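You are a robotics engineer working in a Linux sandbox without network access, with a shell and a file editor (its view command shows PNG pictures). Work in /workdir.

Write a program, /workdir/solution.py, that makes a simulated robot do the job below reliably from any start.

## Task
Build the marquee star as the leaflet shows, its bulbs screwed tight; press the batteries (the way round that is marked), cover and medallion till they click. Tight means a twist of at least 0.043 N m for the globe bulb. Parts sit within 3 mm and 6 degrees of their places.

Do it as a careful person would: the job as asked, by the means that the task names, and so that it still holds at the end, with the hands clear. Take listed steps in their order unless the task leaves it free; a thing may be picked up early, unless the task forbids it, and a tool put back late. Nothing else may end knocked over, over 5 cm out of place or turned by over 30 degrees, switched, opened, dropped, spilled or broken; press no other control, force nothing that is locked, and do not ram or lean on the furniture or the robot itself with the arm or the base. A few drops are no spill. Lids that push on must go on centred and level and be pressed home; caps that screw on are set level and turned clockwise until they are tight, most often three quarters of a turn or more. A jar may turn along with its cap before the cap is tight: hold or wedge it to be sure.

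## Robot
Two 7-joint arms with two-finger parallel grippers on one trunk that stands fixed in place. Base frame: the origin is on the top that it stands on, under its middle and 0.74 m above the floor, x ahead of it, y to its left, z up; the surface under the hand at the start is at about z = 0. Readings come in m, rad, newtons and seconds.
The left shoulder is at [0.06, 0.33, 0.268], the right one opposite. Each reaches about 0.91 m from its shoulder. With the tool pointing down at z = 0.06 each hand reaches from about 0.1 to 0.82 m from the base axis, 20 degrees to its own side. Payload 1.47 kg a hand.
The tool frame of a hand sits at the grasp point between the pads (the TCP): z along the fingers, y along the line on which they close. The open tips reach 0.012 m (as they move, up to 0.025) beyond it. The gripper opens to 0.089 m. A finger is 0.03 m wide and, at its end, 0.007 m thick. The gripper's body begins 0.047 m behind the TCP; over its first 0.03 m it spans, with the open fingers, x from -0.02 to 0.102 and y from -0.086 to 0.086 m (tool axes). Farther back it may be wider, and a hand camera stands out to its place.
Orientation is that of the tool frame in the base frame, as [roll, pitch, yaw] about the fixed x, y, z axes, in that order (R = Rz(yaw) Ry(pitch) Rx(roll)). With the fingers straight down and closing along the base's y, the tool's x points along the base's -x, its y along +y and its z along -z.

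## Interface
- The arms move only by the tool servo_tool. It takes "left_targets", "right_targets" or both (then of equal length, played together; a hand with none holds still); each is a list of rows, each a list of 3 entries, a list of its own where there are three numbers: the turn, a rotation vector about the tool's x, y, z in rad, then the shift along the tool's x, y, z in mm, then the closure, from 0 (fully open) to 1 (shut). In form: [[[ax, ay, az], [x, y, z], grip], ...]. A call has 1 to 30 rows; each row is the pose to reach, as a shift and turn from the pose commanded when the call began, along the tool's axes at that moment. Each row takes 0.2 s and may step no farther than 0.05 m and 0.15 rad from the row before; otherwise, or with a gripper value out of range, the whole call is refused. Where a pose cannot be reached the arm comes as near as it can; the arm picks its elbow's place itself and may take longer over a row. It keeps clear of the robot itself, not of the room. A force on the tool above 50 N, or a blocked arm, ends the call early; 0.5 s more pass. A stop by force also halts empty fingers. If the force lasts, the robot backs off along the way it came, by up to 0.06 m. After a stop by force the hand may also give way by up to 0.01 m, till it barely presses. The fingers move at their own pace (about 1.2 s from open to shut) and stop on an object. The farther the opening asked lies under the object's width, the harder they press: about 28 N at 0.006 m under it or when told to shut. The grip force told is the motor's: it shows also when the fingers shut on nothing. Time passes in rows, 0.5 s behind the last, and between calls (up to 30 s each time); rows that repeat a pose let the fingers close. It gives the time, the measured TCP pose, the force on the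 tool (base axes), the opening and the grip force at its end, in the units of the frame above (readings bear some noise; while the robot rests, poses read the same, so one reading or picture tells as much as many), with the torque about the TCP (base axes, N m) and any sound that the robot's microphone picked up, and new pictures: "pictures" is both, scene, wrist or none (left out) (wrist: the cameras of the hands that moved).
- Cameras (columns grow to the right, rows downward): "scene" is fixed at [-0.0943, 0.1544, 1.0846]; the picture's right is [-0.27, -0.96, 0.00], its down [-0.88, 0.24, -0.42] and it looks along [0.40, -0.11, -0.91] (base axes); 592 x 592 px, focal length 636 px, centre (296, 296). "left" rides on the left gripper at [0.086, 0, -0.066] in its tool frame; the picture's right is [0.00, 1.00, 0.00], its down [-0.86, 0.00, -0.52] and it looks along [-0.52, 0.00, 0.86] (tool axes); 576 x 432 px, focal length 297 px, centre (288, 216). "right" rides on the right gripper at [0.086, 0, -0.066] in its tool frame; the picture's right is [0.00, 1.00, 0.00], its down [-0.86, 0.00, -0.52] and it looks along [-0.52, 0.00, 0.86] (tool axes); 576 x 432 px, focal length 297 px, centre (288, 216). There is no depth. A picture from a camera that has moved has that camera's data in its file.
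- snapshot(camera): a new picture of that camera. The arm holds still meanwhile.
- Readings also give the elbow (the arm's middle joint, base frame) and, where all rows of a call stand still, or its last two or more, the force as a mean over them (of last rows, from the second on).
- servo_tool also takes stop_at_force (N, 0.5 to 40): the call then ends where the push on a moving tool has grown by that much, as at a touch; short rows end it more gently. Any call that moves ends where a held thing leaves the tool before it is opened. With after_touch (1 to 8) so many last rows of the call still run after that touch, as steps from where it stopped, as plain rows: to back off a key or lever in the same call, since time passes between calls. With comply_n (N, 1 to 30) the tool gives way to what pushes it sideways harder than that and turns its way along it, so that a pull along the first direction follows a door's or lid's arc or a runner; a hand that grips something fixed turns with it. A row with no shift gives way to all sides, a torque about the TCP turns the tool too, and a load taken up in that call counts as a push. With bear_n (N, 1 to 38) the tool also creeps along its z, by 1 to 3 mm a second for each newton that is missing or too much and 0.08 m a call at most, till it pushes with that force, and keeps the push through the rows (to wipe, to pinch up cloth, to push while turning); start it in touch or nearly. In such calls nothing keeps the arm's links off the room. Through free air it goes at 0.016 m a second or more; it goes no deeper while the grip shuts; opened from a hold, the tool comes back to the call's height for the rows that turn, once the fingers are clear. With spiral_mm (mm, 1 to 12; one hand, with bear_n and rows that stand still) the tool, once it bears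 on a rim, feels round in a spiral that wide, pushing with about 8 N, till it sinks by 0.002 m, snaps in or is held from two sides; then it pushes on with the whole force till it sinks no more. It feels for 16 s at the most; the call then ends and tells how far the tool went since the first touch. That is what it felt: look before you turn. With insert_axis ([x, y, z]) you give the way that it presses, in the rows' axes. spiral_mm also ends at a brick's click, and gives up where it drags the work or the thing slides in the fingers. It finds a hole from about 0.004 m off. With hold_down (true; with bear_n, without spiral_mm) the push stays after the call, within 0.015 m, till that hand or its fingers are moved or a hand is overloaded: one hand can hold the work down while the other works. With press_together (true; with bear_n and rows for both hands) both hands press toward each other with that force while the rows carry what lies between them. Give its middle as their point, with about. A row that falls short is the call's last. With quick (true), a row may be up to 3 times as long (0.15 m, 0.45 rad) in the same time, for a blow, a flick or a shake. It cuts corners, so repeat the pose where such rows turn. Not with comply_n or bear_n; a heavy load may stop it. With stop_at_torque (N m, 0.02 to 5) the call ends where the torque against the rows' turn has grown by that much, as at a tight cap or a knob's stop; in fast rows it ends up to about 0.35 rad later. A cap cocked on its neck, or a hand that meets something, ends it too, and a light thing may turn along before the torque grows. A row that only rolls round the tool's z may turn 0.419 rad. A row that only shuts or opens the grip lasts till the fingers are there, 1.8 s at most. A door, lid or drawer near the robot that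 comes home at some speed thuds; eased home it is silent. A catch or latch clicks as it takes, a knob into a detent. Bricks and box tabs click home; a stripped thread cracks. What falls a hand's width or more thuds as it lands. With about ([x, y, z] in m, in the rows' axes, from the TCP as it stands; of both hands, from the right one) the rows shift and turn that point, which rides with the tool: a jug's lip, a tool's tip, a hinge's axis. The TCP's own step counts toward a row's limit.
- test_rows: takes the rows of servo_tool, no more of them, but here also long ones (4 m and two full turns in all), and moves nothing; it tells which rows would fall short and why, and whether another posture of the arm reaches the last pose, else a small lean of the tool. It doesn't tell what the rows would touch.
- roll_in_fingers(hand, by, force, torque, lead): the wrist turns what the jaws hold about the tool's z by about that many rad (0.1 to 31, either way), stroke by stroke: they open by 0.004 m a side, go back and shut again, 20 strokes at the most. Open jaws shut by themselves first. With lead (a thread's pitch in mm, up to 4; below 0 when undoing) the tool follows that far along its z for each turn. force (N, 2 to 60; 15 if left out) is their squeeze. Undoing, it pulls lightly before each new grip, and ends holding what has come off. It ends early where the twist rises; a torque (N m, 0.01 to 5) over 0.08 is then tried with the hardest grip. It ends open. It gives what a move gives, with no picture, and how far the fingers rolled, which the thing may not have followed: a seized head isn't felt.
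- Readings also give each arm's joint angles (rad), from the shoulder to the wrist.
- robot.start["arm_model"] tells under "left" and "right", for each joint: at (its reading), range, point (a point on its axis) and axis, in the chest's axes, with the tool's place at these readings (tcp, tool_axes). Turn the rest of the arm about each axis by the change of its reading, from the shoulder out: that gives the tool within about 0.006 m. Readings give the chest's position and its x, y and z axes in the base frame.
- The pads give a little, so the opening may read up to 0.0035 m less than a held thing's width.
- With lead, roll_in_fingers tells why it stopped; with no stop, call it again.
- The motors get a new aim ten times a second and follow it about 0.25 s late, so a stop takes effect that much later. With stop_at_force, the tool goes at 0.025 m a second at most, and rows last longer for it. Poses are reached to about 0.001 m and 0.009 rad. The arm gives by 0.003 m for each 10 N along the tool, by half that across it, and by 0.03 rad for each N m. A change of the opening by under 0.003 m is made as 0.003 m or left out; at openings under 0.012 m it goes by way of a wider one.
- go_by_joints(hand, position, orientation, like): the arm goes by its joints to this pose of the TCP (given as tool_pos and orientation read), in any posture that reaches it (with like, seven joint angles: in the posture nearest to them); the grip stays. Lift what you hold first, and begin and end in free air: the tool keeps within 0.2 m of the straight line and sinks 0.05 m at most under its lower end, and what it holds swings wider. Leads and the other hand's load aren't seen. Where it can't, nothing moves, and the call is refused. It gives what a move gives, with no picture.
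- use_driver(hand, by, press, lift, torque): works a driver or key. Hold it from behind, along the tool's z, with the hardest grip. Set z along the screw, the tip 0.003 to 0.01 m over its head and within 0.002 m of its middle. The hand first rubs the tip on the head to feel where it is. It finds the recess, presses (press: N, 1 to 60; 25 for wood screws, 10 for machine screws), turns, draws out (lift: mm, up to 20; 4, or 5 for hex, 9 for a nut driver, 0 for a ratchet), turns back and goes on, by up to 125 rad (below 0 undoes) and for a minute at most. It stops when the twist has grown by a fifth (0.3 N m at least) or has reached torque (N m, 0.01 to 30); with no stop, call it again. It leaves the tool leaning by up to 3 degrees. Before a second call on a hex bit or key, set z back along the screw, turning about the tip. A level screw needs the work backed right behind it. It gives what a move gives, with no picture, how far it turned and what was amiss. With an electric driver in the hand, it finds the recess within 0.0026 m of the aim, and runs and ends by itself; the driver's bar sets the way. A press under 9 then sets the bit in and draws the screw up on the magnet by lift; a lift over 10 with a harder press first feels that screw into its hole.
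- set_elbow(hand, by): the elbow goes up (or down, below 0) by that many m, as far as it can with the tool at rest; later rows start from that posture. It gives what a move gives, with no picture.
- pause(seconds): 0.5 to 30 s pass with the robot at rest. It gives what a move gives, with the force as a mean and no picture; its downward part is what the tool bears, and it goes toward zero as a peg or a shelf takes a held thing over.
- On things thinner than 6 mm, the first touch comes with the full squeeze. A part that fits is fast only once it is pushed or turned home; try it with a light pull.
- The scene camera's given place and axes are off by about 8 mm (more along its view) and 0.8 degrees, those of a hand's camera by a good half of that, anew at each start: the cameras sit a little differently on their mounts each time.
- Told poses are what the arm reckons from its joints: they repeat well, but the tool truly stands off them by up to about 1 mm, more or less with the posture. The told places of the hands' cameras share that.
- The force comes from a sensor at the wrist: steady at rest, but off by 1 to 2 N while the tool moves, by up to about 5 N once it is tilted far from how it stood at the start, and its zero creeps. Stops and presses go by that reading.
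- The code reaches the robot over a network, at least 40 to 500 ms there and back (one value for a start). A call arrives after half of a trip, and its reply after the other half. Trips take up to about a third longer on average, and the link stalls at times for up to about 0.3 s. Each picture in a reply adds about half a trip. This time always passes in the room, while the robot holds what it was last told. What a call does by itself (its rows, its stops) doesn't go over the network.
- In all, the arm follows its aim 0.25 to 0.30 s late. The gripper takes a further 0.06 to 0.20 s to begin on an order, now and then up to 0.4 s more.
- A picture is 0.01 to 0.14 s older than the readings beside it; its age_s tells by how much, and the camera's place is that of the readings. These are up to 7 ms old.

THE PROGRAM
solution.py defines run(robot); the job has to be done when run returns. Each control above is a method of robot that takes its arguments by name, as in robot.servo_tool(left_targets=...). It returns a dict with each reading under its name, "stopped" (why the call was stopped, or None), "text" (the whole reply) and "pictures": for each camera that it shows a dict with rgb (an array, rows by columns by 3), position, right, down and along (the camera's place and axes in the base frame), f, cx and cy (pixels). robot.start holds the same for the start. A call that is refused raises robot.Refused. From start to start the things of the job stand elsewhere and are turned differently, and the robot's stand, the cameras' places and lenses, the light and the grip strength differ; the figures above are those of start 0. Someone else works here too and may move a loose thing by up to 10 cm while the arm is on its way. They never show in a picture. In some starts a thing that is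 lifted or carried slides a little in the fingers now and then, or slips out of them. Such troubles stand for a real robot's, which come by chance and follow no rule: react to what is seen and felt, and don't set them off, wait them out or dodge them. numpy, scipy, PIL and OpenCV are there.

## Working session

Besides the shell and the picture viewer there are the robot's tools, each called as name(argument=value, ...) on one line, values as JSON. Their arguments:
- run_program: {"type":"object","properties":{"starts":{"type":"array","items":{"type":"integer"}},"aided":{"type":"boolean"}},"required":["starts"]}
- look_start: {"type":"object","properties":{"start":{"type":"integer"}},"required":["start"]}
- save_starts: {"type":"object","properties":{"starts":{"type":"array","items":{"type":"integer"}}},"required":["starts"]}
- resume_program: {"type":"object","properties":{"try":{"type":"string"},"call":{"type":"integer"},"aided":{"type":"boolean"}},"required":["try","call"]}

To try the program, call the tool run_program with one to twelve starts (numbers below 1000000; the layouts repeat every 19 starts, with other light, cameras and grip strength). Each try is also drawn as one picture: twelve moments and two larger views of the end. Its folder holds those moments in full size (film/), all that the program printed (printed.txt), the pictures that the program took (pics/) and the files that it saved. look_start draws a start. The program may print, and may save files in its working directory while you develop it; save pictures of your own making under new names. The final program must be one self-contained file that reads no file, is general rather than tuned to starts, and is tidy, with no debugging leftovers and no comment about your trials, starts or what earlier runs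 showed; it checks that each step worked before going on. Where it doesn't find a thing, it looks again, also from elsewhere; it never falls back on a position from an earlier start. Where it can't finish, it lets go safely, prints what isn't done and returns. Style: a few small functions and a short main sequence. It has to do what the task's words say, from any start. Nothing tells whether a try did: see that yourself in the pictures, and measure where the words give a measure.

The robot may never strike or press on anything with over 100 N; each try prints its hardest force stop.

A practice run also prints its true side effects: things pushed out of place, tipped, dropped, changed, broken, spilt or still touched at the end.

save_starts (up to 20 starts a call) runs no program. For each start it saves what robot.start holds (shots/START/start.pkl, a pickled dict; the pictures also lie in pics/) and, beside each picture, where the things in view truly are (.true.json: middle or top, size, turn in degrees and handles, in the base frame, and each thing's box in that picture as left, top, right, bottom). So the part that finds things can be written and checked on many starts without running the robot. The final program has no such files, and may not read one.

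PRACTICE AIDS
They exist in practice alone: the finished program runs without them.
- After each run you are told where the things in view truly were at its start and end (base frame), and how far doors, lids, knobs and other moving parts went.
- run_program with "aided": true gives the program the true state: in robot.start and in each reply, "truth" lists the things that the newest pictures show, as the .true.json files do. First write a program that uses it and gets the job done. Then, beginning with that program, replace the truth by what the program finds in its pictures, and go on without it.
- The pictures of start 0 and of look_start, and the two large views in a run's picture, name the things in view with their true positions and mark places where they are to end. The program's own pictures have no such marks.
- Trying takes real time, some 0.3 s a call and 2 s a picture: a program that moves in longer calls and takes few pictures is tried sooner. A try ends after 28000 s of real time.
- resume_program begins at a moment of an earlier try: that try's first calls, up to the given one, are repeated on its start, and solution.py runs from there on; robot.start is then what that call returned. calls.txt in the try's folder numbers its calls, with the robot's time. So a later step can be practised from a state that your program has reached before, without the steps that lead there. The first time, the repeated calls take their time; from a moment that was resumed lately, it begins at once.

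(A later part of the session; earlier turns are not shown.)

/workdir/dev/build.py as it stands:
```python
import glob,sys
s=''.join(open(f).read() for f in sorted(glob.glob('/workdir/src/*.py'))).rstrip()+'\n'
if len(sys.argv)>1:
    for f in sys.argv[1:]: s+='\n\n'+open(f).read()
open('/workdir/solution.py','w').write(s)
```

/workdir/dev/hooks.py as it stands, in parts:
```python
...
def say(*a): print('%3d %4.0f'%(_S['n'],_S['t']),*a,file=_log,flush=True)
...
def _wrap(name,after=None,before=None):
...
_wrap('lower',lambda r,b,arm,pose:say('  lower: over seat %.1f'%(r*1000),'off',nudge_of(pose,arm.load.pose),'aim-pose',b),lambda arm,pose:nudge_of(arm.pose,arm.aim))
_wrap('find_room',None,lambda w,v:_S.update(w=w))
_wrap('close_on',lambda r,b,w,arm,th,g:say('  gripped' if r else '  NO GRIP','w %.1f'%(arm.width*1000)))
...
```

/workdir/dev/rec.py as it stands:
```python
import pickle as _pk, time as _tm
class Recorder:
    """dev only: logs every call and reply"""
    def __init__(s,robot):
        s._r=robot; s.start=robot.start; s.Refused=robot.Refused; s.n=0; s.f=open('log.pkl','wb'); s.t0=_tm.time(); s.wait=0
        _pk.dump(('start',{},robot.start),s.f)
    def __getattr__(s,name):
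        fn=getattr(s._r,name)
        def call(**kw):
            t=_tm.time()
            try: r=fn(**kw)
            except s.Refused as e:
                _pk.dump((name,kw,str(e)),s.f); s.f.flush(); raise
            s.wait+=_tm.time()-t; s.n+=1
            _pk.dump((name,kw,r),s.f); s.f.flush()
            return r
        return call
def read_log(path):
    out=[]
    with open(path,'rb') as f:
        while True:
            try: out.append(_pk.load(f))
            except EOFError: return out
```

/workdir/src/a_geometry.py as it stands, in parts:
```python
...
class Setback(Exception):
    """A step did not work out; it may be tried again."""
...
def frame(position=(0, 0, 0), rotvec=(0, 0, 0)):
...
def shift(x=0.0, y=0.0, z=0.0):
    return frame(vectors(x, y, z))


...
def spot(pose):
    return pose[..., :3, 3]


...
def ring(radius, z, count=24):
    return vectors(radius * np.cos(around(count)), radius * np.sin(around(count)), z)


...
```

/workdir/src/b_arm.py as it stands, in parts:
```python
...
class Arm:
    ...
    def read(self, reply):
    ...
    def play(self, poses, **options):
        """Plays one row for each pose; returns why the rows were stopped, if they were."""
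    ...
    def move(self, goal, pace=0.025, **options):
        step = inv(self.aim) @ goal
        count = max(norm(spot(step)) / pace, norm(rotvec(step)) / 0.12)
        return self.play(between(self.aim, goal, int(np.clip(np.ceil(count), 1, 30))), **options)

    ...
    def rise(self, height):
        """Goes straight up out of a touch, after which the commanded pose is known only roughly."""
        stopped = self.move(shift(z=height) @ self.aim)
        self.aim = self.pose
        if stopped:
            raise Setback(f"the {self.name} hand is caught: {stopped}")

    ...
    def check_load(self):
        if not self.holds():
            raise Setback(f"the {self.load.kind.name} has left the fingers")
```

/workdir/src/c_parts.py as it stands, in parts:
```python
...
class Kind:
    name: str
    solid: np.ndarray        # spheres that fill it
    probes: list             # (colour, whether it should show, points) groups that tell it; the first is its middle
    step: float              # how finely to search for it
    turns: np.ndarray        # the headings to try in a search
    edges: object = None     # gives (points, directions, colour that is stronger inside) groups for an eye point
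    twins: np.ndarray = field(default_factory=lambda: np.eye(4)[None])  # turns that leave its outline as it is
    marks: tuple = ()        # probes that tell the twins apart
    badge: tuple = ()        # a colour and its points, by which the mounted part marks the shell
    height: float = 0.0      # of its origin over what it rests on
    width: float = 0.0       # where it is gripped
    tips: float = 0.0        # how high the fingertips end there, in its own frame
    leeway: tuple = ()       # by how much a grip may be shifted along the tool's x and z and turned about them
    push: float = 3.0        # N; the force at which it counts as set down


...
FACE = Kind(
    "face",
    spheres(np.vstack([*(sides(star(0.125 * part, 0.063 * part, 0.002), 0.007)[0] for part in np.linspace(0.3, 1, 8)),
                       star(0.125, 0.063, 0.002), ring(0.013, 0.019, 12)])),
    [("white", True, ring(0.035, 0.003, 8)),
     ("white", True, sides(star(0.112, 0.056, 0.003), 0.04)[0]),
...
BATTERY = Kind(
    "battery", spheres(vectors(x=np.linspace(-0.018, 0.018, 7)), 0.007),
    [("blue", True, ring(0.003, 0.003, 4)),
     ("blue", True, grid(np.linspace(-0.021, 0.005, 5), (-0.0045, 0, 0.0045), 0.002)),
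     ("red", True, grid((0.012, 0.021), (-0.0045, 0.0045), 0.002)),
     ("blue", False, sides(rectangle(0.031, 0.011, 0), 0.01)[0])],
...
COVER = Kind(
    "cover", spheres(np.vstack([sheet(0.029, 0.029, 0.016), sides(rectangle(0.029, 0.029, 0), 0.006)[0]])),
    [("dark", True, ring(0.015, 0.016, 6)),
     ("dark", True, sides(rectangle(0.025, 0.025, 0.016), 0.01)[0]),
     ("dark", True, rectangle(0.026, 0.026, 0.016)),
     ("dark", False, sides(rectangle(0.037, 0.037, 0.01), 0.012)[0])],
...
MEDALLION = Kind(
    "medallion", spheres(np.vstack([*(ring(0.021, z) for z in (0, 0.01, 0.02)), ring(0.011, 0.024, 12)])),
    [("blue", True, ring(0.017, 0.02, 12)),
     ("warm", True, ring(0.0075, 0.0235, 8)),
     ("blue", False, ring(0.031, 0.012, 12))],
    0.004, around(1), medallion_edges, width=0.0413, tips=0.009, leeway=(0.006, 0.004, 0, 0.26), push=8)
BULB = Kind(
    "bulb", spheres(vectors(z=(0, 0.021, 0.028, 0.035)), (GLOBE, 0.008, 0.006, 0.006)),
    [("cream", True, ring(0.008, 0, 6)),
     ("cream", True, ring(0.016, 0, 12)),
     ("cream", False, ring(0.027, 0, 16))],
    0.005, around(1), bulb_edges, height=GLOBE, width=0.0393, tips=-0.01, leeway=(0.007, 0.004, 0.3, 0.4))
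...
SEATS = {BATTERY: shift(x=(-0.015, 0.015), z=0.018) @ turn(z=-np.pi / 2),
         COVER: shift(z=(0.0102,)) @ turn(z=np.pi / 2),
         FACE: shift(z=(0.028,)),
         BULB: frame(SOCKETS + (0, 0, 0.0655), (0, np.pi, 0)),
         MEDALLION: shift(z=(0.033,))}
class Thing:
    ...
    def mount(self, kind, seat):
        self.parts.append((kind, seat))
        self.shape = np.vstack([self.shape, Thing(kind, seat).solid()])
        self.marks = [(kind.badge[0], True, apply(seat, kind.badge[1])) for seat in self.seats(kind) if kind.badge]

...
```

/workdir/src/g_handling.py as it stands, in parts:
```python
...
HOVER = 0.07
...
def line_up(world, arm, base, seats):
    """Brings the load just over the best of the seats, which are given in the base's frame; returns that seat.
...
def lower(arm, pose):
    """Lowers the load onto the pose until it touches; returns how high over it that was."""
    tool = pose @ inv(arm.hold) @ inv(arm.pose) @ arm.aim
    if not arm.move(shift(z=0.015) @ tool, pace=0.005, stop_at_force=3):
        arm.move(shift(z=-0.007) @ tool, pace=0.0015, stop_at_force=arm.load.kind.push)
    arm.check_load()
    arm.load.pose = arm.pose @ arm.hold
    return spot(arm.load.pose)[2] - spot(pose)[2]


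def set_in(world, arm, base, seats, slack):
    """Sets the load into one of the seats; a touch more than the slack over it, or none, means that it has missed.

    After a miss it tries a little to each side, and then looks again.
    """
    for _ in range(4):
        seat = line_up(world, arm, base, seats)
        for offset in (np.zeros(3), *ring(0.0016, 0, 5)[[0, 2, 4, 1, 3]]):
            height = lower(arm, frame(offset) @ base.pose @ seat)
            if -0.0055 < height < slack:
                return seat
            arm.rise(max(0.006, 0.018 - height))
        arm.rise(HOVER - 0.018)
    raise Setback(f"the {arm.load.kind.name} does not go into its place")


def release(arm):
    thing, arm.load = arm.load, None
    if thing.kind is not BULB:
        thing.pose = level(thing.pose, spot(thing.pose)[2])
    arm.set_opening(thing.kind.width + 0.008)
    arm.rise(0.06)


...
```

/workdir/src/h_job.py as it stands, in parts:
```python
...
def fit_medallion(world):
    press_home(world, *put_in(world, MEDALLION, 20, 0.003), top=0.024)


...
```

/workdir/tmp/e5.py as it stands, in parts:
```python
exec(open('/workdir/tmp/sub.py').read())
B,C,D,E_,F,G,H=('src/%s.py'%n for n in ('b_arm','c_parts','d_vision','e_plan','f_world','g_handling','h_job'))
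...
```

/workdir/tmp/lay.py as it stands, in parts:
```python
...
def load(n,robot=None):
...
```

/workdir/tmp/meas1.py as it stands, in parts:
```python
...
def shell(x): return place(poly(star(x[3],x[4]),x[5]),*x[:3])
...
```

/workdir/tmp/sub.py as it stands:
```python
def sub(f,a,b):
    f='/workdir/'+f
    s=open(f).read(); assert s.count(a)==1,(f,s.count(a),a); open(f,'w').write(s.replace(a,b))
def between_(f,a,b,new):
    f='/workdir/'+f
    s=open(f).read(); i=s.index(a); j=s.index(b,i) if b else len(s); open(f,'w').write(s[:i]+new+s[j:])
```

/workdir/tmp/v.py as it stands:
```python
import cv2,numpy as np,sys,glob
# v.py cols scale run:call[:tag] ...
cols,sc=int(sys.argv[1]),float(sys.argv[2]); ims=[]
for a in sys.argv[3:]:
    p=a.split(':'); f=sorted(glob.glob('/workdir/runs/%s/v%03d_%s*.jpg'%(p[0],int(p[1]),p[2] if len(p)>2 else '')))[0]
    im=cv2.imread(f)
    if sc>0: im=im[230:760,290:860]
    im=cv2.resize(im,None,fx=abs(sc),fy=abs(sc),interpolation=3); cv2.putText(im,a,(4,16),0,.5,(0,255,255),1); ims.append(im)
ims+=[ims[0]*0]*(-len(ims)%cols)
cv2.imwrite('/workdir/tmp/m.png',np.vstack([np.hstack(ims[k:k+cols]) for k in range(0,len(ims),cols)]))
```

run_program(starts=[42,43,53], aided=true)

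```text
start 42: the program crashed; ended at 110 s after 66 calls; force stops 0; side effects: none; picture: runs/020_start42/film.png
truly, at the start (base frame, m): star shell middle [0.197, 0.135, 0.021], turned 177.0 degrees; star face middle [0.314, 0.448, 0.01], turned -72.0 degrees; battery middle [0.146, -0.045, 0.011], turned -100.0 degrees; battery middle [0.191, -0.053, 0.011], turned 80.0 degrees; battery cover middle [0.144, -0.162, 0.008], turned -57.0 degrees; globe bulb middle [0.375, 0.048, 0.016], turned 115.0 degrees; globe bulb middle [0.495, -0.269, 0.016], turned -87.0 degrees; globe bulb middle [0.245, -0.076, 0.016], turned 140.0 degrees; globe bulb middle [0.406, -0.338, 0.016], turned 146.0 degrees; medallion middle [0.019, -0.184, 0.013], turned 90.0 degrees; leaflet middle [0.589, 0.049, 0.133], turned -94.0 degrees; bulb holder middle [0.332, -0.155, 0.01], turned -90.0 degrees; battery rest middle [0.168, -0.049, 0.004], turned -100.0 degrees
truly, at the end (base frame, m): star shell middle [0.197, 0.135, 0.021], turned 177.0 degrees; star face middle [0.312, 0.448, 0.01], turned -68.0 degrees; battery middle [0.146, -0.045, 0.011], turned -100.0 degrees; battery middle [0.191, -0.053, 0.011], turned 80.0 degrees; battery cover middle [0.144, -0.162, 0.008], turned -57.0 degrees; globe bulb middle [0.375, 0.048, 0.016], turned 115.0 degrees; globe bulb middle [0.495, -0.269, 0.016], turned -87.0 degrees; globe bulb middle [0.245, -0.076, 0.016], turned 140.0 degrees; globe bulb middle [0.406, -0.338, 0.016], turned 146.0 degrees; medallion middle [0.019, -0.184, 0.013], turned 90.0 degrees
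Traceback (most recent call last):
  File "solution.py", line 1676, in run
    survey(w,SURVEY); fit_face(w)
                      ~~~~~~~~^^^
  File "solution.py", line 1537, in fit_face
    mount(world, *put_in(world, FACE, 5, 0.003)[1:])
                  ~~~~~~^^^^^^^^^^^^^^^^^^^^^^^
  File "solution.py", line 1489, in put_in
    arm = fetch(world, world.all(kind), world.shell.pose @ seats)
  File "solution.py", line 1462, in fetch
    lift(arm)
    ~~~~^^^^^
  File "solution.py", line 1364, in lift
    arm.reach(approach(start))
    ~~~~~~~~~^^^^^^^^^^^^^^^^^
  File "solution.py", line 307, in reach
    raise Setback(f"the {self.name} hand did not get there: {self.reply['stopped']}")
<run_path>.Setback: the left hand did not get there: stopped in row 3 (left hand): the held thing left the tool; the commanded pose is now the measured one

start 43: the program ran to its end; ended at 407 s after 261 calls; force stops 0; side effects: st medal is still touched; picture: runs/020_start43/film.png
truly, at the start (base frame, m): star shell middle [0.307, 0.228, 0.021], turned -105.0 degrees; star face middle [0.26, 0.598, 0.01], turned -114.0 degrees; battery middle [0.176, -0.024, 0.011], turned -57.0 degrees; battery middle [0.214, 0.001, 0.011], turned 123.0 degrees; battery cover middle [0.058, 0.195, 0.008], turned -103.0 degrees; globe bulb middle [0.337, -0.308, 0.016], turned 17.0 degrees; globe bulb middle [0.431, -0.124, 0.016], turned -134.0 degrees; globe bulb middle [0.456, -0.205, 0.016], turned 63.0 degrees; globe bulb middle [0.192, -0.236, 0.016], turned -85.0 degrees; globe bulb middle [0.108, -0.124, 0.016], turned -158.0 degrees; medallion middle [0.087, -0.009, 0.013], turned -12.0 degrees; leaflet middle [0.582, 0.245, 0.133], turned -87.0 degrees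; bulb holder middle [0.332, -0.055, 0.01], turned -90.0 degrees; battery rest middle [0.195, -0.011, 0.004], turned -57.0 degrees
truly, at the end (base frame, m): star shell middle [0.31, 0.222, 0.021], turned -104.0 degrees; star face middle [0.309, 0.223, 0.038], turned -104.0 degrees; battery middle [0.176, -0.024, 0.011], turned -57.0 degrees; battery middle [0.214, 0.001, 0.011], turned 123.0 degrees; battery cover middle [0.058, 0.195, 0.008], turned -103.0 degrees; globe bulb middle [0.337, -0.308, 0.016], turned 17.0 degrees; globe bulb middle [0.192, -0.236, 0.016], turned -85.0 degrees; globe bulb middle [0.108, -0.124, 0.016], turned -158.0 degrees; medallion middle [0.297, 0.226, 0.116], turned -59.0 degrees; leaflet middle [0.582, 0.245, 0.133], turned -87.0 degrees; battery rest middle [0.195, -0.011, 0.004], turned -57.0 degrees; bulb holder middle [0.332, -0.055, 0.01], turned -90.0 degrees

start 53: the program crashed; ended at 319 s after 198 calls; force stops 0; side effects: st medal is still touched; picture: runs/020_start53/film.png
truly, at the start (base frame, m): star shell middle [0.295, 0.22, 0.021], turned -90.0 degrees; star face middle [0.269, 0.524, 0.01], turned -151.0 degrees; battery middle [0.163, 0.033, 0.011], turned -107.0 degrees; battery middle [0.207, 0.02, 0.011], turned 73.0 degrees; battery cover middle [0.092, 0.199, 0.008], turned 30.0 degrees; globe bulb middle [0.273, -0.274, 0.016], turned -86.0 degrees; globe bulb middle [0.252, -0.091, 0.022], turned 175.0 degrees; globe bulb middle [0.243, 0.051, 0.017], turned 169.0 degrees; globe bulb middle [0.414, 0.005, 0.016], turned -124.0 degrees; globe bulb middle [0.418, -0.122, 0.022], turned -4.0 degrees; medallion middle [0.169, -0.227, 0.013], turned -92.0 degrees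; bulb holder middle [0.326, -0.05, 0.01], turned -80.0 degrees; leaflet middle [0.576, 0.305, 0.133], turned -83.0 degrees; battery rest middle [0.185, 0.026, 0.004], turned -107.0 degrees
truly, at the end (base frame, m): star shell middle [0.292, 0.222, 0.021], turned -90.0 degrees; star face middle [0.269, 0.215, 0.038], turned 126.0 degrees; battery middle [0.163, 0.033, 0.011], turned -107.0 degrees; battery middle [0.207, 0.02, 0.011], turned 73.0 degrees; battery cover middle [0.092, 0.199, 0.008], turned 30.0 degrees; globe bulb middle [0.273, -0.274, 0.016], turned -86.0 degrees; globe bulb middle [0.252, -0.091, 0.022], turned 175.0 degrees; globe bulb middle [0.243, 0.051, 0.017], turned 169.0 degrees; globe bulb middle [0.414, 0.005, 0.016], turned -124.0 degrees; globe bulb middle [0.418, -0.122, 0.022], turned -4.0 degrees; medallion middle [0.283, 0.22, 0.119], turned -170.0 degrees; battery rest middle [0.185, 0.026, 0.004], turned -107.0 degrees; leaflet middle [0.576, 0.305, 0.133], turned -83.0 degrees; bulb holder middle [0.326, -0.05, 0.01], turned -80.0 degrees
Traceback (most recent call last):
  File "solution.py", line 1693, in run
    seat=line_up(w,arm,w.shell,seats); P('tilt',round(np.degrees(slant(arm.pose))),m.__name__)
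  File "solution.py", line 1377, in line_up
    if not recognise(world, base, world.look(arm)) and not located:
                                  ~~~~~~~~~~^^^^^
  File "solution.py", line 1072, in look
    measure_hold(arm, view)
    ~~~~~~~~~~~~^^^^^^^^^^^
  File "solution.py", line 1091, in measure_hold
    raise Setback(f"can't make out the {kind.name} in the fingers")
<run_path>.Setback: can't make out the medallion in the fingers
```

```bash
cd /workdir; for s in 43 53; do cut -c1-230 runs/020_start$s/exp.txt; done
```

```text
tilt 38 m3
0 11.4 [((11.1),0,-2,2),((9.0),0,-2,-1),((7.8),-1,-2,0),((6.5),0,-2,0),((4.4),0,-1,0),((3.0),0,-1,0),((1.0),0,-2,0),((-0.3),0,0,0)] tilt 0.2 False
1 12.9 [((12.0),0,-2,0),((11.7),0,-3,3),((11.5),-1,-4,5),((11.4),-1,-3,6),((11.4),-1,-3,6),((7.4),0,-1,0),((6.0),-1,-1,0),((4.1),0,-1,0),((2.7),0,-2,0),((1.5),0,0,0)] tilt 0.2 False
2 13.9 [((13.9),0,-2,3),((13.9),-1,-3,6),((14.0),0,-2,5),((14.0),0,-2,6),((14.0),0,-2,6),((14.0),0,0,6),((14.0),0,0,6),((14.0),0,0,6),((14.0),0,0,6),((14.0),0,-1,9)] tilt 0.3 False
3 11.4 [((11.5),0,-2,2),((11.3),0,-3,4),((7.3),0,-2,0),((6.1),0,-2,0),((4.8),0,-2,0),((3.5),1,-2,0),((1.7),1,-2,0),((0.5),1,-2,0),((-0.3),0,1,2)] tilt 0.6 False
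4 13.7 [((13.8),0,-2,2),((13.8),0,-2,5),((13.8),0,-2,7),((13.8),0,-2,7),((13.8),0,-2,7),((13.8),0,-1,8),((13.8),0,-1,8),((13.8),0,-1,8),((13.8),0,-1,8),((13.9),1,0,7)] tilt 0.5 False
5 13.6 [((13.4),0,-2,2),((12.3),-1,-4,7),((10.8),0,-2,0),((10.9),0,-2,2),((8.4),0,-2,0),((6.5),0,-2,0),((5.2),0,-2,-1),((3.1),0,-1,0),((1.9),0,-1,0),((0.7),0,-2,0)] tilt 0.3 False
6 13.7 [((13.8),0,-2,2),((13.8),0,-2,5),((13.8),-1,-2,7),((13.8),-1,-2,7),((13.8),-1,-2,7),((13.8),0,0,6),((13.8),0,-1,9),((13.8),0,-2,9),((13.8),0,-2,9),((13.8),0,-2,9)] tilt 0.4 False
tilt 39 m1
0 12.0 [(11.8),(11.7)] tilt 0.3 False
1 12.1 [(11.6),(11.4)] tilt 0.8 False
2 11.9 [(11.5),(11.1)] tilt 0.2 False
3 0.2 [] tilt 0.2 False
4 11.2 [(10.1),(4.8)] tilt 0.3 False
5 15.4 [(14.8),(14.3)] tilt 0.7 False
6 14.1 [(14.0),(14.0)] tilt 0.2 False
tilt 40 m2
0 -0.3 [] tilt 0.3 False
1 12.2 [(-1.2),[]] tilt 0.5 False
2 11.2 [(-1.2),[]] tilt 1.2 False
3 9.8 [(-1.8),[]] tilt 0.5 False
4 13.1 [(-1.3),[]] tilt 0.7 False
5 11.2 [(-1.9),[]] tilt 0.9 False
6 12.2 [(-1.6),[]] tilt 0.7 False
tilt 31 m3
0 9.5 [((9.2),1,0,3),((8.5),1,0,4),((7.7),1,0,6),((5.9),2,0,4),((5.9),1,0,8),((5.8),-2,-1,12),((5.8),1,0,8),((5.8),1,0,8),((5.8),1,0,8),((5.8),-1,-1,8)] tilt 0.2 False
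1 5.8 [((5.8),1,0,2),((5.7),0,1,8),((5.7),0,1,8),((5.6),0,1,8),((5.6),0,-1,8),((5.6),0,-1,8),((5.6),0,-1,8),((5.6),-1,1,8),((5.6),-1,1,8),((5.6),0,1,8)] tilt 0.2 False
2 13.3 [((12.4),2,0,-2),((11.2),2,0,-2),((9.3),2,0,-2),((8.2),2,0,-2),((6.7),2,0,-2),((5.9),1,0,2),((5.8),0,1,5),((5.7),-1,1,12),((5.7),-1,-1,11),((5.7),-1,-1,11)] tilt 0.3 False
3 14.1 [((13.5),3,0,0),((11.7),2,0,-1),((10.5),2,0,-2),((9.3),3,2,1),((8.8),2,1,3),((7.3),3,0,4),((6.9),3,2,6),((6.6),2,0,7),((6.5),2,0,6),((6.4),3,0,4)] tilt 0.1 False
4 15.2 [((14.5),3,-1,-1),((12.9),3,-1,-1),((10.7),3,0,-2),((9.7),2,0,-2),((8.7),2,0,-1),((6.5),2,0,-1),((6.3),1,0,1),((5.6),0,0,4),((4.7),1,0,4),((4.4),1,0,10)] tilt 0.3 False
5 11.9 [((11.0),3,0,-2),((8.5),2,0,-1),((7.8),2,0,-1),((6.7),2,0,-1),((6.0),2,1,3),((5.1),2,0,4),((4.1),2,0,6),((4.1),0,0,10),((4.1),0,0,10),((4.1),-2,-1,11)] tilt 0.0 False
6 15.6 [((15.4),2,-2,1),((13.6),3,-1,-1),((11.4),3,-1,-2),((10.4),2,-1,-1),((7.9),2,-1,-1),((7.1),2,0,-2),((5.7),1,-2,0),((5.0),2,-2,0),((4.0),0,0,6),((4.0),-1,0,9)] tilt 0.3 False
```

```bash
cd /workdir && for s in 42 53; do awk '/== fit_medallion/{f=1} f' runs/019_start$s/dev.txt | grep -E "hold|choose|see med" | sed -e 's/  */ /g' | cut -c1-120; done; cat dev/replay.py | grep -A12 "def err"; ls runs/020_start53/pics | tail -4
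```

```text
1079 1801 choose medallion [ 20. -183.4 0. ] ('left', 'tilt 29') 0.8s
1087 1815 see medallion True sup 0.82 [ 19.3 -183.6 0. 0. 0. -0. ] moved 0.7 err 1/-0/0
1087 1815 choose medallion [ 19.3 -183.6 0. ] ('left', 'tilt 29') 0.8s
1093 1823 see medallion True sup 0.18 [ 18.4 -184.2 0. 0. 0. -0. ] moved 1.1 err 1/-0/0
1101 1834 hold medallion sup 0.67 change [ 0.2 0.1 1.9 -0. 2.3 0.7] err 2/-1/0
1104 1842 hold medallion sup 0.65 change [-0.3 0.1 0.4 -1.2 -0. -0.8] err 2/-2/0
1127 1875 hold medallion sup 0.75 change [-2.4 0.1 0.3 -0. -9.4 0.7] err 2/-2/0
1130 1884 hold medallion sup 0.71 change [-0.4 -0.5 -0.2 2.7 -0.2 -2.1] err 2/-2/0
1153 1916 hold medallion sup 0.89 change [ -3.4 -0.3 -0.4 -2.2 -14.1 -4.6] err 1/-1/0
1157 1922 hold medallion sup 0.88 change [ 0.5 0.2 2.9 -1.1 3.8 -0.9] err 2/-2/0
1160 1929 hold medallion sup 0.88 change [ 0.6 0.4 -0.7 -0.4 0.6 2.8] err 1/-1/0
938 1831 choose medallion [ 169.9 -227.4 0. ] ('left', 'tilt 14') 0.4s
946 1846 see medallion True sup 0.94 [ 169.7 -226.9 0. 0. 0. -0. ] moved 0.5 err 1/-0/0
946 1846 choose medallion [ 169.7 -226.9 0. ] ('left', 'tilt 14') 0.8s
952 1855 see medallion True sup 0.69 [ 169.6 -227.5 0. 0. 0. -0. ] moved 0.6 err 1/-0/0
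959 1866 hold medallion sup 0.84 change [ 1. 0.2 2.2 -0.5 4.4 -3.3] err 1/-2/0
962 1874 hold medallion sup 0.65 change [-1. -0.3 -0.2 -0. -0.3 0.2] err 0/-1/0
984 1909 hold medallion sup 0.73 change [ -2.4 -0. -0.3 1.9 -10.8 7.6] err 1/-1/0
988 1917 hold medallion sup 0.71 change [-0.1 0.2 0.1 0. -0.2 -0.1] err 0/-2/0
991 1924 hold medallion sup 0.76 change [ 0. -0. -0.2 0. -0.1 -0.2] err 0/-2/0
def err(truth,kind,pose):
    """(xy error mm, z error mm, yaw error deg) against the nearest true thing"""
    c=[t for t in truth if t['name']==NAMES[kind.name]]
    if not c: return (np.nan,)*3
    poses=pose@FIFTHS@shift(x=0.012) if kind is FACE else pose[None]
    P=spot(poses@frame(MID.get(kind.name,(0,0,0))))
    D=cdist(P[:,:2],np.array([t['centre'][:2] for t in c])); i,j=np.unravel_index(D.argmin(),D.shape); t=c[j]
    h=np.degrees(heading(pose))
    wrap=lambda a,m:(a+m/2)%m-m/2
    if kind is BULB: y=wrap(np.degrees(np.arctan2(pose[1,2],pose[0,2]))-t['yaw']-180,360) if t['tilt']>10 else 0; return 1000*D[i,j],1000*(P[i,2]-t['centre'][2]),y,np.degrees(slant(pose))-t['tilt']
    y={'shell':wrap(h-t['yaw']-90,360),'face':wrap(h-t['yaw']-90,72),'holder':wrap(h-t['yaw'],360),'cover':wrap(h-t['yaw'],180),'medallion':0,'leaflet':wrap(h-t['yaw']-90,360),'battery rest':wrap(h-t['yaw'],180)}.get(kind.name,wrap(h-t['yaw'],360))
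    return 1000*D[i,j],1000*(P[i,2]-t['centre'][2]),y
def fmt(e): return '/'.join('%.0f'%x for x in e)
125_left.json
125_left.png
229_left.json
229_left.png
```

```bash
cd /workdir && python tmp/v.py 4 0.55 019_start42:1101:held 019_start42:1127:held 019_start42:1153:held 019_start42:1160:held 019_start53:959:held 019_start53:962:held 019_start53:984:held 019_start53:991:held; python - <<'E'
import sys,numpy as np
exec(open('/workdir/dev/rec.py').read())
for run,a in (('019_start42',1085),('019_start53',945)):
    L=read_log('/workdir/runs/%s/log.pkl'%run); n=0
    for name,kw,r in L[1:]:
        if isinstance(r,str): continue
        n+=1
        if n>a and name=='snapshot': print(n,[(t.get('tilt'),t['centre'][2]) for t in r['truth'] if t['name']=='medallion'],end=' ')
    print()
E
```

```text
1087 [(0, 0.013)] 1093 [(0, 0.013)] 1101 [(2, 0.115)] 1104 [(1, 0.067)] 1127 [(11, 0.118)] 1130 [(2, 0.067)] 1153 [(13, 0.117)] 1157 [(5, 0.114)] 1160 [(1, 0.067)] 1178 [(6, 0.049)] 
946 [(0, 0.013)] 952 [(0, 0.013)] 959 [(4, 0.115)] 962 [(1, 0.067)] 984 [(11, 0.117)] 988 [(1, 0.117)] 991 [(1, 0.067)] 1006 [(6, 0.05)] 
```

View /workdir/tmp/m.png

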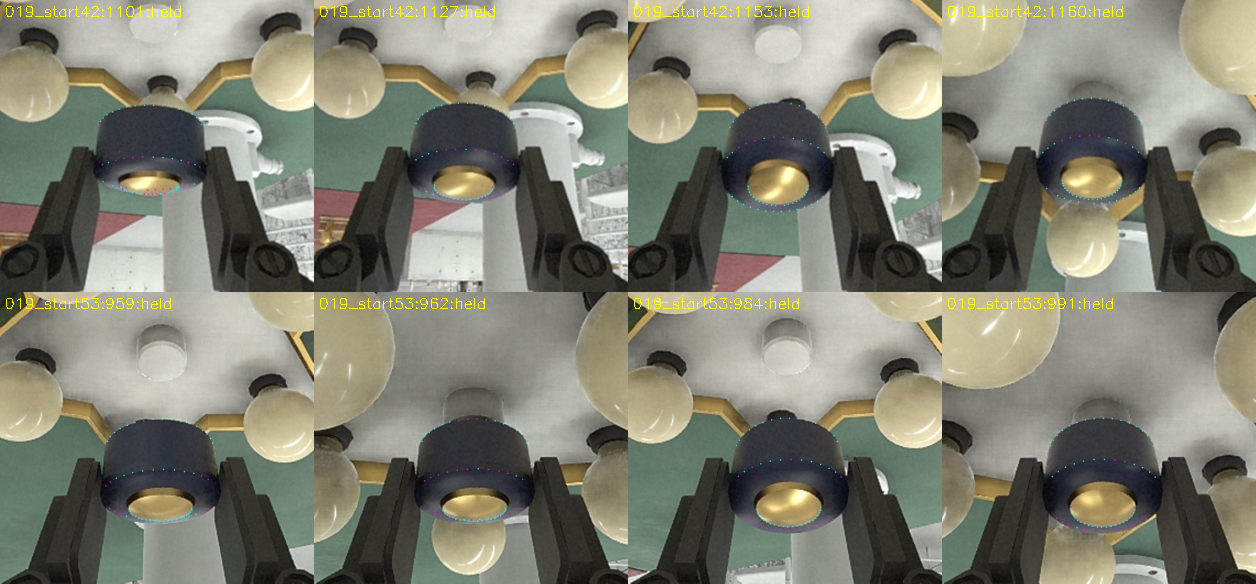

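```bash
cd /workdir && export OMP_NUM_THREADS=1 OPENBLAS_NUM_THREADS=1 && python - <<'E'
exec(open('tmp/sub.py').read())
sub('src/c_parts.py',"    push: float = 3.0        # N; the force at which it counts as set down\n","")
sub('src/c_parts.py',"tips=0.009, leeway=(0.006, 0.004, 0, 0.26), push=8)","tips=0.005, leeway=(0.006, 0.005, 0, 0.26))")
g='src/g_handling.py'
sub(g,"stop_at_force=arm.load.kind.push)","stop_at_force=3)")
between_(g,'def set_in','def release','''def feel_in(arm):
    """Bears on the load where it has touched and feels round until it slides in; returns how far it sank."""
    start = arm.pose
    arm.play(np.tile(arm.aim, (5, 1, 1)), bear_n=8, spiral_mm=2.5, insert_axis=list(-arm.aim[2, :3]))
    arm.check_load()
    arm.aim, arm.load.pose = arm.pose, arm.pose @ arm.hold
    return spot(start)[2] - spot(arm.pose)[2]


def set_in(world, arm, base, seats, slack):
    """Sets the load into one of the seats; a touch more than the slack over it, or none, means that it has missed.

    After a miss it tries a little to each side or, with the snug medallion, feels round; and then it looks again.
    """
    snug = arm.load.kind is MEDALLION
    for _ in range(4):
        seat = line_up(world, arm, base, seats)
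        for offset in [np.zeros(3), *ring(0.0016, 0, 5)[[0, 2, 4, 1, 3]]][:1 if snug else 6]:
            height = lower(arm, frame(offset) @ base.pose @ seat)
            if snug and height > slack:
                height -= feel_in(arm)
            if -0.0055 < height < slack:
                return seat
            arm.rise(max(0.006, 0.018 - height))
        arm.rise(HOVER - 0.018)
    raise Setback(f"the {arm.load.kind.name} does not go into its place")


''')
sub('dev/hooks.py',"_wrap('find_room'","_wrap('feel_in',lambda r,b,arm:say('  feel_in sank %.1f'%(r*1000),[l[:150] for l in arm.reply['text'].split('\\n') if not l.startswith(('time','left','right','chest'))]))\n_wrap('find_room'")
E
cat > tmp/dm.py <<'E'
src=open('/workdir/tmp/dry.py').read().split("for arg in sys.argv[1:]")[0]; exec(src)
for tips in (0.009,0.005):
    MEDALLION.tips=tips; o=[]
    for n in range(19):
        W=w=load(n,Fake)
        for arm in w.arms: arm.move(shift(z=max(0,0.36-spot(arm.pose)[2]))@arm.pose)
        for k in (BATTERY,COVER,FACE,BULB):
            for s in SEATS[k]: w.shell.mount(k,shift(z=-0.0035*(k is BULB))@s)
            w.things=[t for t in w.things if t.kind is not k]
        try: fit_medallion(w); o.append(w.robot.notes[0][2:] if w.robot.notes[0][0]=='M' else ' '.join(w.robot.notes))
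        except Setback as e: o.append('FAIL')
    print(tips,*o)
E
python tmp/dm.py
```

```text
0.009 r0[0.1+0.1] r0[0.0+0.1] l0[0.0+0.5] l14[0.3+0.3] l29[0.7+0.7] r29[3.8+0.8] r0[0.1+0.1] r0[0.0+0.2] r14[0.3+0.3] r0[0.0+0.0] l0[0.1+0.1] l0[0.1+0.3] l14[0.7+0.3] r0[0.2+0.1] l0[0.2+0.0] l14[0.3+0.3] l0[0.1+0.3] r0[0.2+0.1] r0[0.0+0.1]
0.005 r0[0.1+0.3] r0[0.0+0.3] l0[0.0+0.7] l14[0.3+0.3] l29[0.7+1.1] l29[3.4+0.7] r0[0.1+0.3] r0[0.0+0.4] r14[0.3+0.3] r0[0.0+0.2] l0[0.1+0.3] l0[0.1+0.5] l14[0.6+0.3] r0[0.2+0.4] l0[0.2+0.2] l14[0.3+0.3] l0[0.1+0.5] r0[0.2+0.3] r0[0.0+0.3]
```

```bash
cd /workdir && export OMP_NUM_THREADS=1 OPENBLAS_NUM_THREADS=1 && python dev/build.py dev/hooks.py && wc -l solution.py && cat dev/hooks.py | head -80 && ls runs | tail -20
```

```text
1753 solution.py
# dev only: logging
import os as _os, traceback as _tb
_src=open('/workdir/dev/lib.py').read()
exec(open('/workdir/dev/rec.py').read()); exec(_src[_src.index('np.set_print'):]); exec(open('/workdir/dev/replay.py').read())
_log=open('dev.txt','w'); _S={'truth':[],'n':0,'t':0,'pic':0}
def say(*a): print('%3d %4.0f'%(_S['n'],_S['t']),*a,file=_log,flush=True)
_print=print
class Rec2(Recorder):
    def __getattr__(s,name):
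        f=Recorder.__getattr__(s,name)
        def call(**kw):
            try: r=f(**kw)
            except s.Refused as e:
                x=''
                if name=='go_by_joints' and 'w' in _S:
                    w=_S['w']; a=w.arms[kw['hand']=='right']; q=np.linspace(a.joints,kw['like'],15); ob=w.obstacles(a); T=a.chain.forward(q)[0]; rb=ob[ob[:,4]>0]*(1,1,1,1,0); th=ob[ob[:,4]==0]; nb=np.array([[0,0,-1,1.]])
                    x='%s load %s room %.0f %.0f self %.0f %.0f q %s -> %s'%(a.name,bool(a.load),1e3*link_clearance(a,q,th,w.bounds).min(),1e3*hand_clearance(T,a.width,th,w.bounds).min(),1e3*link_clearance(a,q,rb,nb).min(),1e3*hand_clearance(T,a.width,rb,nb).min(),a.joints,np.array(kw['like']))
                say('REFUSED',name,x or str(e)[:300]); raise
            _S['n']=s.n; _S['t']=r.get('time',_S['t'])
            if name=='snapshot': _S['truth']=r.get('truth',[]); _S['pic']=s.n
            elif name=='test_rows':
                if 'short' in r['text']: say('SHORT',r['text'][:160])
            else:
                h=kw.get('hand') or ('left' if 'left_targets' in kw else 'right'); heard=[l for l in r['text'].split('\n') if l.startswith('heard')]
                if r['stopped'] or heard or 'bear_n' in kw and (kw['bear_n']>3 or r[h+'_wrist_torque'][2]>0.07):
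                    say('   ',h[0],{k:v for k,v in kw.items() if k.startswith(('stop','bear'))} or name,'z %.1f w %.1f'%(r[h+'_tool_pos'][2]*1000,r[h+'_gripper_width']*1000),'F',*r[h+'_wrist_force'],'Tz',r[h+'_wrist_torque'][2],'q7 %.2f'%r[h+'_joint angles'][6],(r['stopped'] or '').replace('stopped in ','')[:75],*heard)
            return r
        return call
def _wrap(name,after=None,before=None):
    f=globals()[name]
    def g(*a,**k):
        b=before(*a,**k) if before else None
        try: r=f(*a,**k)
        except Setback as e:
            if not getattr(e,'told',0): e.told=1; say('SETBACK in',name,':',e)
            raise
        if after: after(r,b,*a,**k)
        return r
    globals()[name]=g
_fe=fit_edges
def fit_edges(*a,**k):
    r=_fe(*a,**k); _S['sup']=r[1]; return r
def _pic(tag,view,kind,pose): cv2.imwrite('v%03d_%s.jpg'%(_S['pic'],tag),overlay(view,[(kind,pose)],2))
def _sup(view,kind,pose): return _fe([view],kind,lambda c:[inv(view.camera)@pose],[1],(2,))[1]
def _rec(r,b,w,th,v):
    _pic(th.kind.name,v,th.kind,th.pose); say('  see',th.kind.name,r,'sup %.2f'%_sup(v,th.kind,th.pose),show(th.pose),'moved %.1f'%(1000*apart(b,th.pose)),'err',fmt(err(_S['truth'],th.kind,th.pose)))
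_wrap('recognise',_rec,lambda w,th,v:th.pose)
def _mh(r,b,arm,v):
    k=arm.load.kind; _pic('held',v,k,arm.load.pose); d=nudge_of(b,arm.hold)
    say('  hold',k.name,'sup %.2f'%_sup(v,k,arm.load.pose),'change',d,'err',fmt(err(_S['truth'],k,arm.load.pose)))
def nudge_of(a,b): return np.r_[(spot(b)-spot(a))*1000,np.degrees(rotvec(b@inv(a)))]
_wrap('measure_hold',_mh,lambda arm,v:arm.hold)
_wrap('choose',lambda r,b,w,th,s,lim:say('choose','%.1f'%lim,th.kind.name,show(th.pose)[:3],r and (r[0].name,'tilt %.0f'%np.degrees(slant(r[1]))),'%.1fs'%(_tm.process_time()-b)),lambda *a:_tm.process_time())
_wrap('lower',lambda r,b,arm,pose:say('  lower: over seat %.1f'%(r*1000),'off',nudge_of(pose,arm.load.pose),'aim-pose',b),lambda arm,pose:nudge_of(arm.pose,arm.aim))
_wrap('feel_in',lambda r,b,arm:say('  feel_in sank %.1f'%(r*1000),[l[:150] for l in arm.reply['text'].split('\n') if not l.startswith(('time','left','right','chest'))]))
_wrap('find_room',None,lambda w,v:_S.update(w=w))
_wrap('close_on',lambda r,b,w,arm,th,g:say('  gripped' if r else '  NO GRIP','w %.1f'%(arm.width*1000)))
_wrap('calibrate',lambda r,b,w,arm:say('calibrated',arm.name,'%.2f'%_S['sup'],show(w.shell.pose)))
_wrap('find_parts',lambda r,b,w,v:say('parts',r,'; '.join(t.kind.name+' '+' '.join('%.0f'%x for x in spot(t.pose)*1000) for t in w.things)))
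_wrap('travel',lambda r,b,w,a,p,k:r or say('NO TRAVEL',a.name,show(k),len(a.barred)))
_wrap('mount',lambda r,b,w,p,s:say('MOUNTED',p.kind.name))
for _n in ('survey','clear_hands','shift_one','stand_bulb','inspect','put_away',*(f.__name__ for f in STEPS.values())):
    _wrap(_n,None,lambda *a,_n=_n:say('==',_n))
STEPS={k:globals()[f.__name__] for k,f in STEPS.items()}
_run=run
def run(robot):
    r=Rec2(robot)
    try: _run(r)
    except Exception: say('CRASH',_tb.format_exc()); _print('CRASH')
    say('END real %.0f cpu %.0f'%(_tm.time()-r.t0,_tm.process_time()))
ATTEMPTS=3
016_start32
016_start33
016_start34
017_start31
018_start31
019_start35
019_start36
019_start37
019_start38
019_start39
019_start41
019_start42
019_start43
019_start49
019_start50
019_start51
019_start53
020_start42
020_start43
020_start53
```

```bash
cd /workdir && cat src/h_job.py
```

```text
# ---------------------------------------------------------------- the job

ATTEMPTS = 8
GIVE = 0.00015    # how far the tool gives sideways, for each newton
TIGHT = 0.085     # N m; twice the twist that is asked for
LEAD = 0.00033    # how far a bulb sinks, for each radian


def open_seats(shell, kind, turns):
    """The shell's empty seats for a kind of part, each at as many turns as the part may have there."""
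    filled = np.array([(9, 9, 9), *map(spot, shell.seats(kind))])
    return combine(SEATS[kind][cdist(spot(SEATS[kind]), filled).min(1) > 0.02], turn(z=around(turns)))


def put_in(world, kind, turns, slack):
    """Lays a loose part into the shell and lets go of it; returns the arm, the part and its seat."""
    seats = open_seats(world.shell, kind, turns)
    arm = fetch(world, world.all(kind), world.shell.pose @ seats)
    part, seat = arm.load, set_in(world, arm, world.shell, seats, slack)
    release(arm)
    return arm, part, seat


def mount(world, part, seat):
    world.things = [thing for thing in world.things if thing is not part]
    world.shell.mount(part.kind, seat)
    world.forget_barred()


def press_home(world, arm, part, seat, top):
    """Presses with shut fingers on the part's top, ever harder, until it clicks."""
    yaw = heading(arm.aim @ DOWN) - heading(world.shell.pose)
    pokes = frame(spot(seat) + (0, 0, top + fingertip(0))) @ turn(z=(yaw, yaw + np.pi)) @ DOWN
    tools = world.shell.pose @ pokes
    costs = {hand: rate(world, hand, tools, 0, [part], shift(z=0.06) @ tools) + 0.5 * apart(hand.aim, tools, 0.3).clip(0, 1)
             for hand in world.arms}
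    arm = min(costs, key=lambda hand: costs[hand].min())
    arm.set_opening(0)
    poke = pokes[travel_to_best(world, arm, tools, costs[arm], 0.06)]
    recognise(world, world.shell, world.look(arm))
    arm.reach(shift(z=0.012) @ world.shell.pose @ poke)
    arm.move(shift(z=-0.008) @ world.shell.pose @ poke, pace=0.0015, stop_at_force=3)
    for force in (10, 16, 22, 28, 34):
        if not world.clicked():
            eased = shift(*GIVE * arm.force[:2]) @ arm.aim
            arm.play(np.tile(eased, (10, 1, 1)), bear_n=force)
    if world.clicked():
        mount(world, part, seat)
    arm.rise(HOVER)
    if not world.clicked():
        raise Setback(f"the {part.kind.name} did not click")


def fit_battery(world):
    press_home(world, *put_in(world, BATTERY, 1, 0.009), top=0.007)


def fit_cover(world):
    for cover, yaw in product(world.all(COVER), around(4)):
        if open_ends([inspect(world, cover, yaw)], cover.pose) > 0.015:
            break
    press_home(world, *put_in(world, COVER, 2, 0.003), top=0.016)


def fit_face(world):
    mount(world, *put_in(world, FACE, 5, 0.003)[1:])


def fit_medallion(world):
    press_home(world, *put_in(world, MEDALLION, 20, 0.003), top=0.024)


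def stand_bulb(world, arm=None):
    """Stands the bulb in the arm's hand, or else a lying one, in the holder, where it can be taken from straight above."""
    if not world.all(HOLDER):
        raise Setback("can't find the holder")
    holder = world.all(HOLDER)[0]
    taken = world.taken(BULB, arm and arm.load)
    stands = combine(STANDS[cdist(spot(holder.pose @ STANDS), taken).min(1) > 0.044], turn(z=around(12)))
    arm = arm or fetch(world, world.all(BULB), holder.pose @ stands)
    set_in(world, arm, holder, stands, 0.003)
    release(arm)


def free_roll(world, arm, sense):
    """How far the tool can roll on in that sense, up to 2.8 rad."""
    rolls = np.arange(1, 29) * 0.1
    gaps = hand_clearance(arm.aim @ turn(z=sense * rolls), BULB.width + 0.012, world.obstacles(arm), world.bounds)
    blocked = (gaps < min(0.005, 0.8 * gaps[0])) | (abs(arm.joints[6] + arm.chain.roll_sense * sense * rolls) > 2.9)
    return rolls[blocked].min(initial=2.9) - 0.1


def turn_back(world, arm, socket):
    """Takes a new, upright grip on the bulb, at its middle and as far round as there is room."""
    arm.set_opening(BULB.width + 0.012)
    arm.aim = arm.pose
    arm.reach(socket @ turn(z=heading(inv(socket) @ arm.pose)) @ shift(z=-BULB.tips - fingertip(BULB.width)))
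    arm.play(arm.aim @ turn(z=-free_roll(world, arm, -1) * np.arange(1, 9) / 8))
    arm.set_opening(0)
    if abs(arm.width - BULB.width) > 0.003:
        raise Setback("the bulb is not in its socket")


def screw_tight(world, arm, socket, brisk):
    """Turns the bulb clockwise, briskly by that angle and then bit by bit, until the twist is high; returns how far.

    A twist does not count while the fingers have crept down to where they may meet the shell's rim.
    """
    twists, twist, turned = [arm.twist], 0.0, 0.0
    for _ in range(200):
        low = spot(arm.pose)[2] < spot(socket)[2] + 0.006
        if twist > TIGHT and not low:
            return turned
        if low or free_roll(world, arm, 1) < 0.4 or "out of reach" in arm.reply["text"]:
            turn_back(world, arm, socket)
        start, guard = arm.pose, {"stop_at_torque": 0.1} if brisk > turned + 0.3 else {}
        step = 0.04 if twist > 0.3 * TIGHT and not guard else 0.14
        angles = np.arange(step, max(step + 0.01, min(free_roll(world, arm, 1), brisk - turned) * bool(guard)), step)
        if arm.play(socket @ turn(z=angles) @ inv(socket) @ arm.aim, bear_n=3, **guard):
            brisk = 0
        turned += heading(inv(start) @ arm.pose)
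        twist = arm.twist - np.median(twists)
        twists.append(arm.twist)
    raise Setback("the bulb does not get tight")


def fit_bulb(world):
    shell, seats = world.shell, open_seats(world.shell, BULB, 12)
    begun = [bulb for bulb in world.all(BULB) if norm(spot(shell.pose @ seats) - spot(bulb.pose), axis=1).min() < 0.014]
    arm = grasp(world, begun[0], begun[0].pose[None]) if begun else None
    if not begun:
        if not any(map(standing, world.all(BULB))):
            stand_bulb(world)
        arm = fetch(world, list(filter(standing, world.all(BULB))), shell.pose @ seats)
        set_in(world, arm, shell, shift(z=0.0035) @ seats, 0.003)
    elif arm is None:
        raise Setback("no hand can take the bulb in the socket")
    bulb, arm.load = arm.load, None
    seat = seats[norm(spot(shell.pose @ seats) - spot(bulb.pose), axis=1).argmin()]
    world.things.remove(bulb)
    turned = screw_tight(world, arm, frame(spot(shell.pose @ seat)) @ DOWN, 0 if begun else 17)
    if min(spot(bulb.pose)[2], 0.069) - LEAD * turned > spot(seat)[2]:
        raise Setback("the bulb is stuck before it has sunk in")
    mount(world, bulb, shift(z=-0.0035) @ seat)
    arm.set_opening(BULB.width + 0.012)
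    arm.rise(HOVER)


def put_away(world, arm):
    """Puts the load down: a bulb in the holder, else on a free spot, or at the worst on what is below."""
    kind = arm.load.kind
    with suppress(Setback):
        if kind is BULB:
            stand_bulb(world, arm)
    with suppress(Setback):
        if arm.holds():
            set_down(world, arm, free_spots(world, arm.load, turn(y=(1.97, 2.4)) if kind is BULB else np.eye(4)))
    for _ in range(10):
        if arm.holds() and arm.move(shift(z=-0.05) @ arm.aim, pace=0.003, stop_at_force=3):
            release(arm)


def clear_hands(world):
    """Raises the hands and puts down what they still hold."""
    for arm in world.arms:
        if not arm.holds():
            arm.load = None
            arm.set_opening(arm.opening or arm.width + 0.012)
        if spot(arm.pose)[2] < 0.16:
            arm.move(shift(z=0.17 - spot(arm.pose)[2]) @ arm.aim, pace=0.005, stop_at_force=10)
        if arm.load:
            put_away(world, arm)


STEPS = {BATTERY: fit_battery, COVER: fit_cover, FACE: fit_face, BULB: fit_bulb, MEDALLION: fit_medallion}


def still_to_do(world):
    return [kind for kind in SEATS for _ in SEATS[kind][len(world.shell.seats(kind)) if world.shell else 0:]]


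def run(robot):
    world, stations, failures = World(robot), SURVEY, []
    for arm in world.arms:
        arm.move(shift(z=max(0, 0.36 - spot(arm.pose)[2])) @ arm.pose)
    while still_to_do(world) and failures.count(len(still_to_do(world))) < ATTEMPTS:
        try:
            clear_hands(world)
            survey(world, stations)
            for kind in still_to_do(world):
                STEPS[kind](world)
        except (Setback, robot.Refused) as trouble:
            print("Setback:", trouble)
            stations = SURVEY + SECOND_LOOK
            failures.append(len(still_to_do(world)))
    with suppress(Setback, robot.Refused):
        clear_hands(world)
    print("Not done:", ", ".join(kind.name for kind in still_to_do(world)) or "nothing")
```

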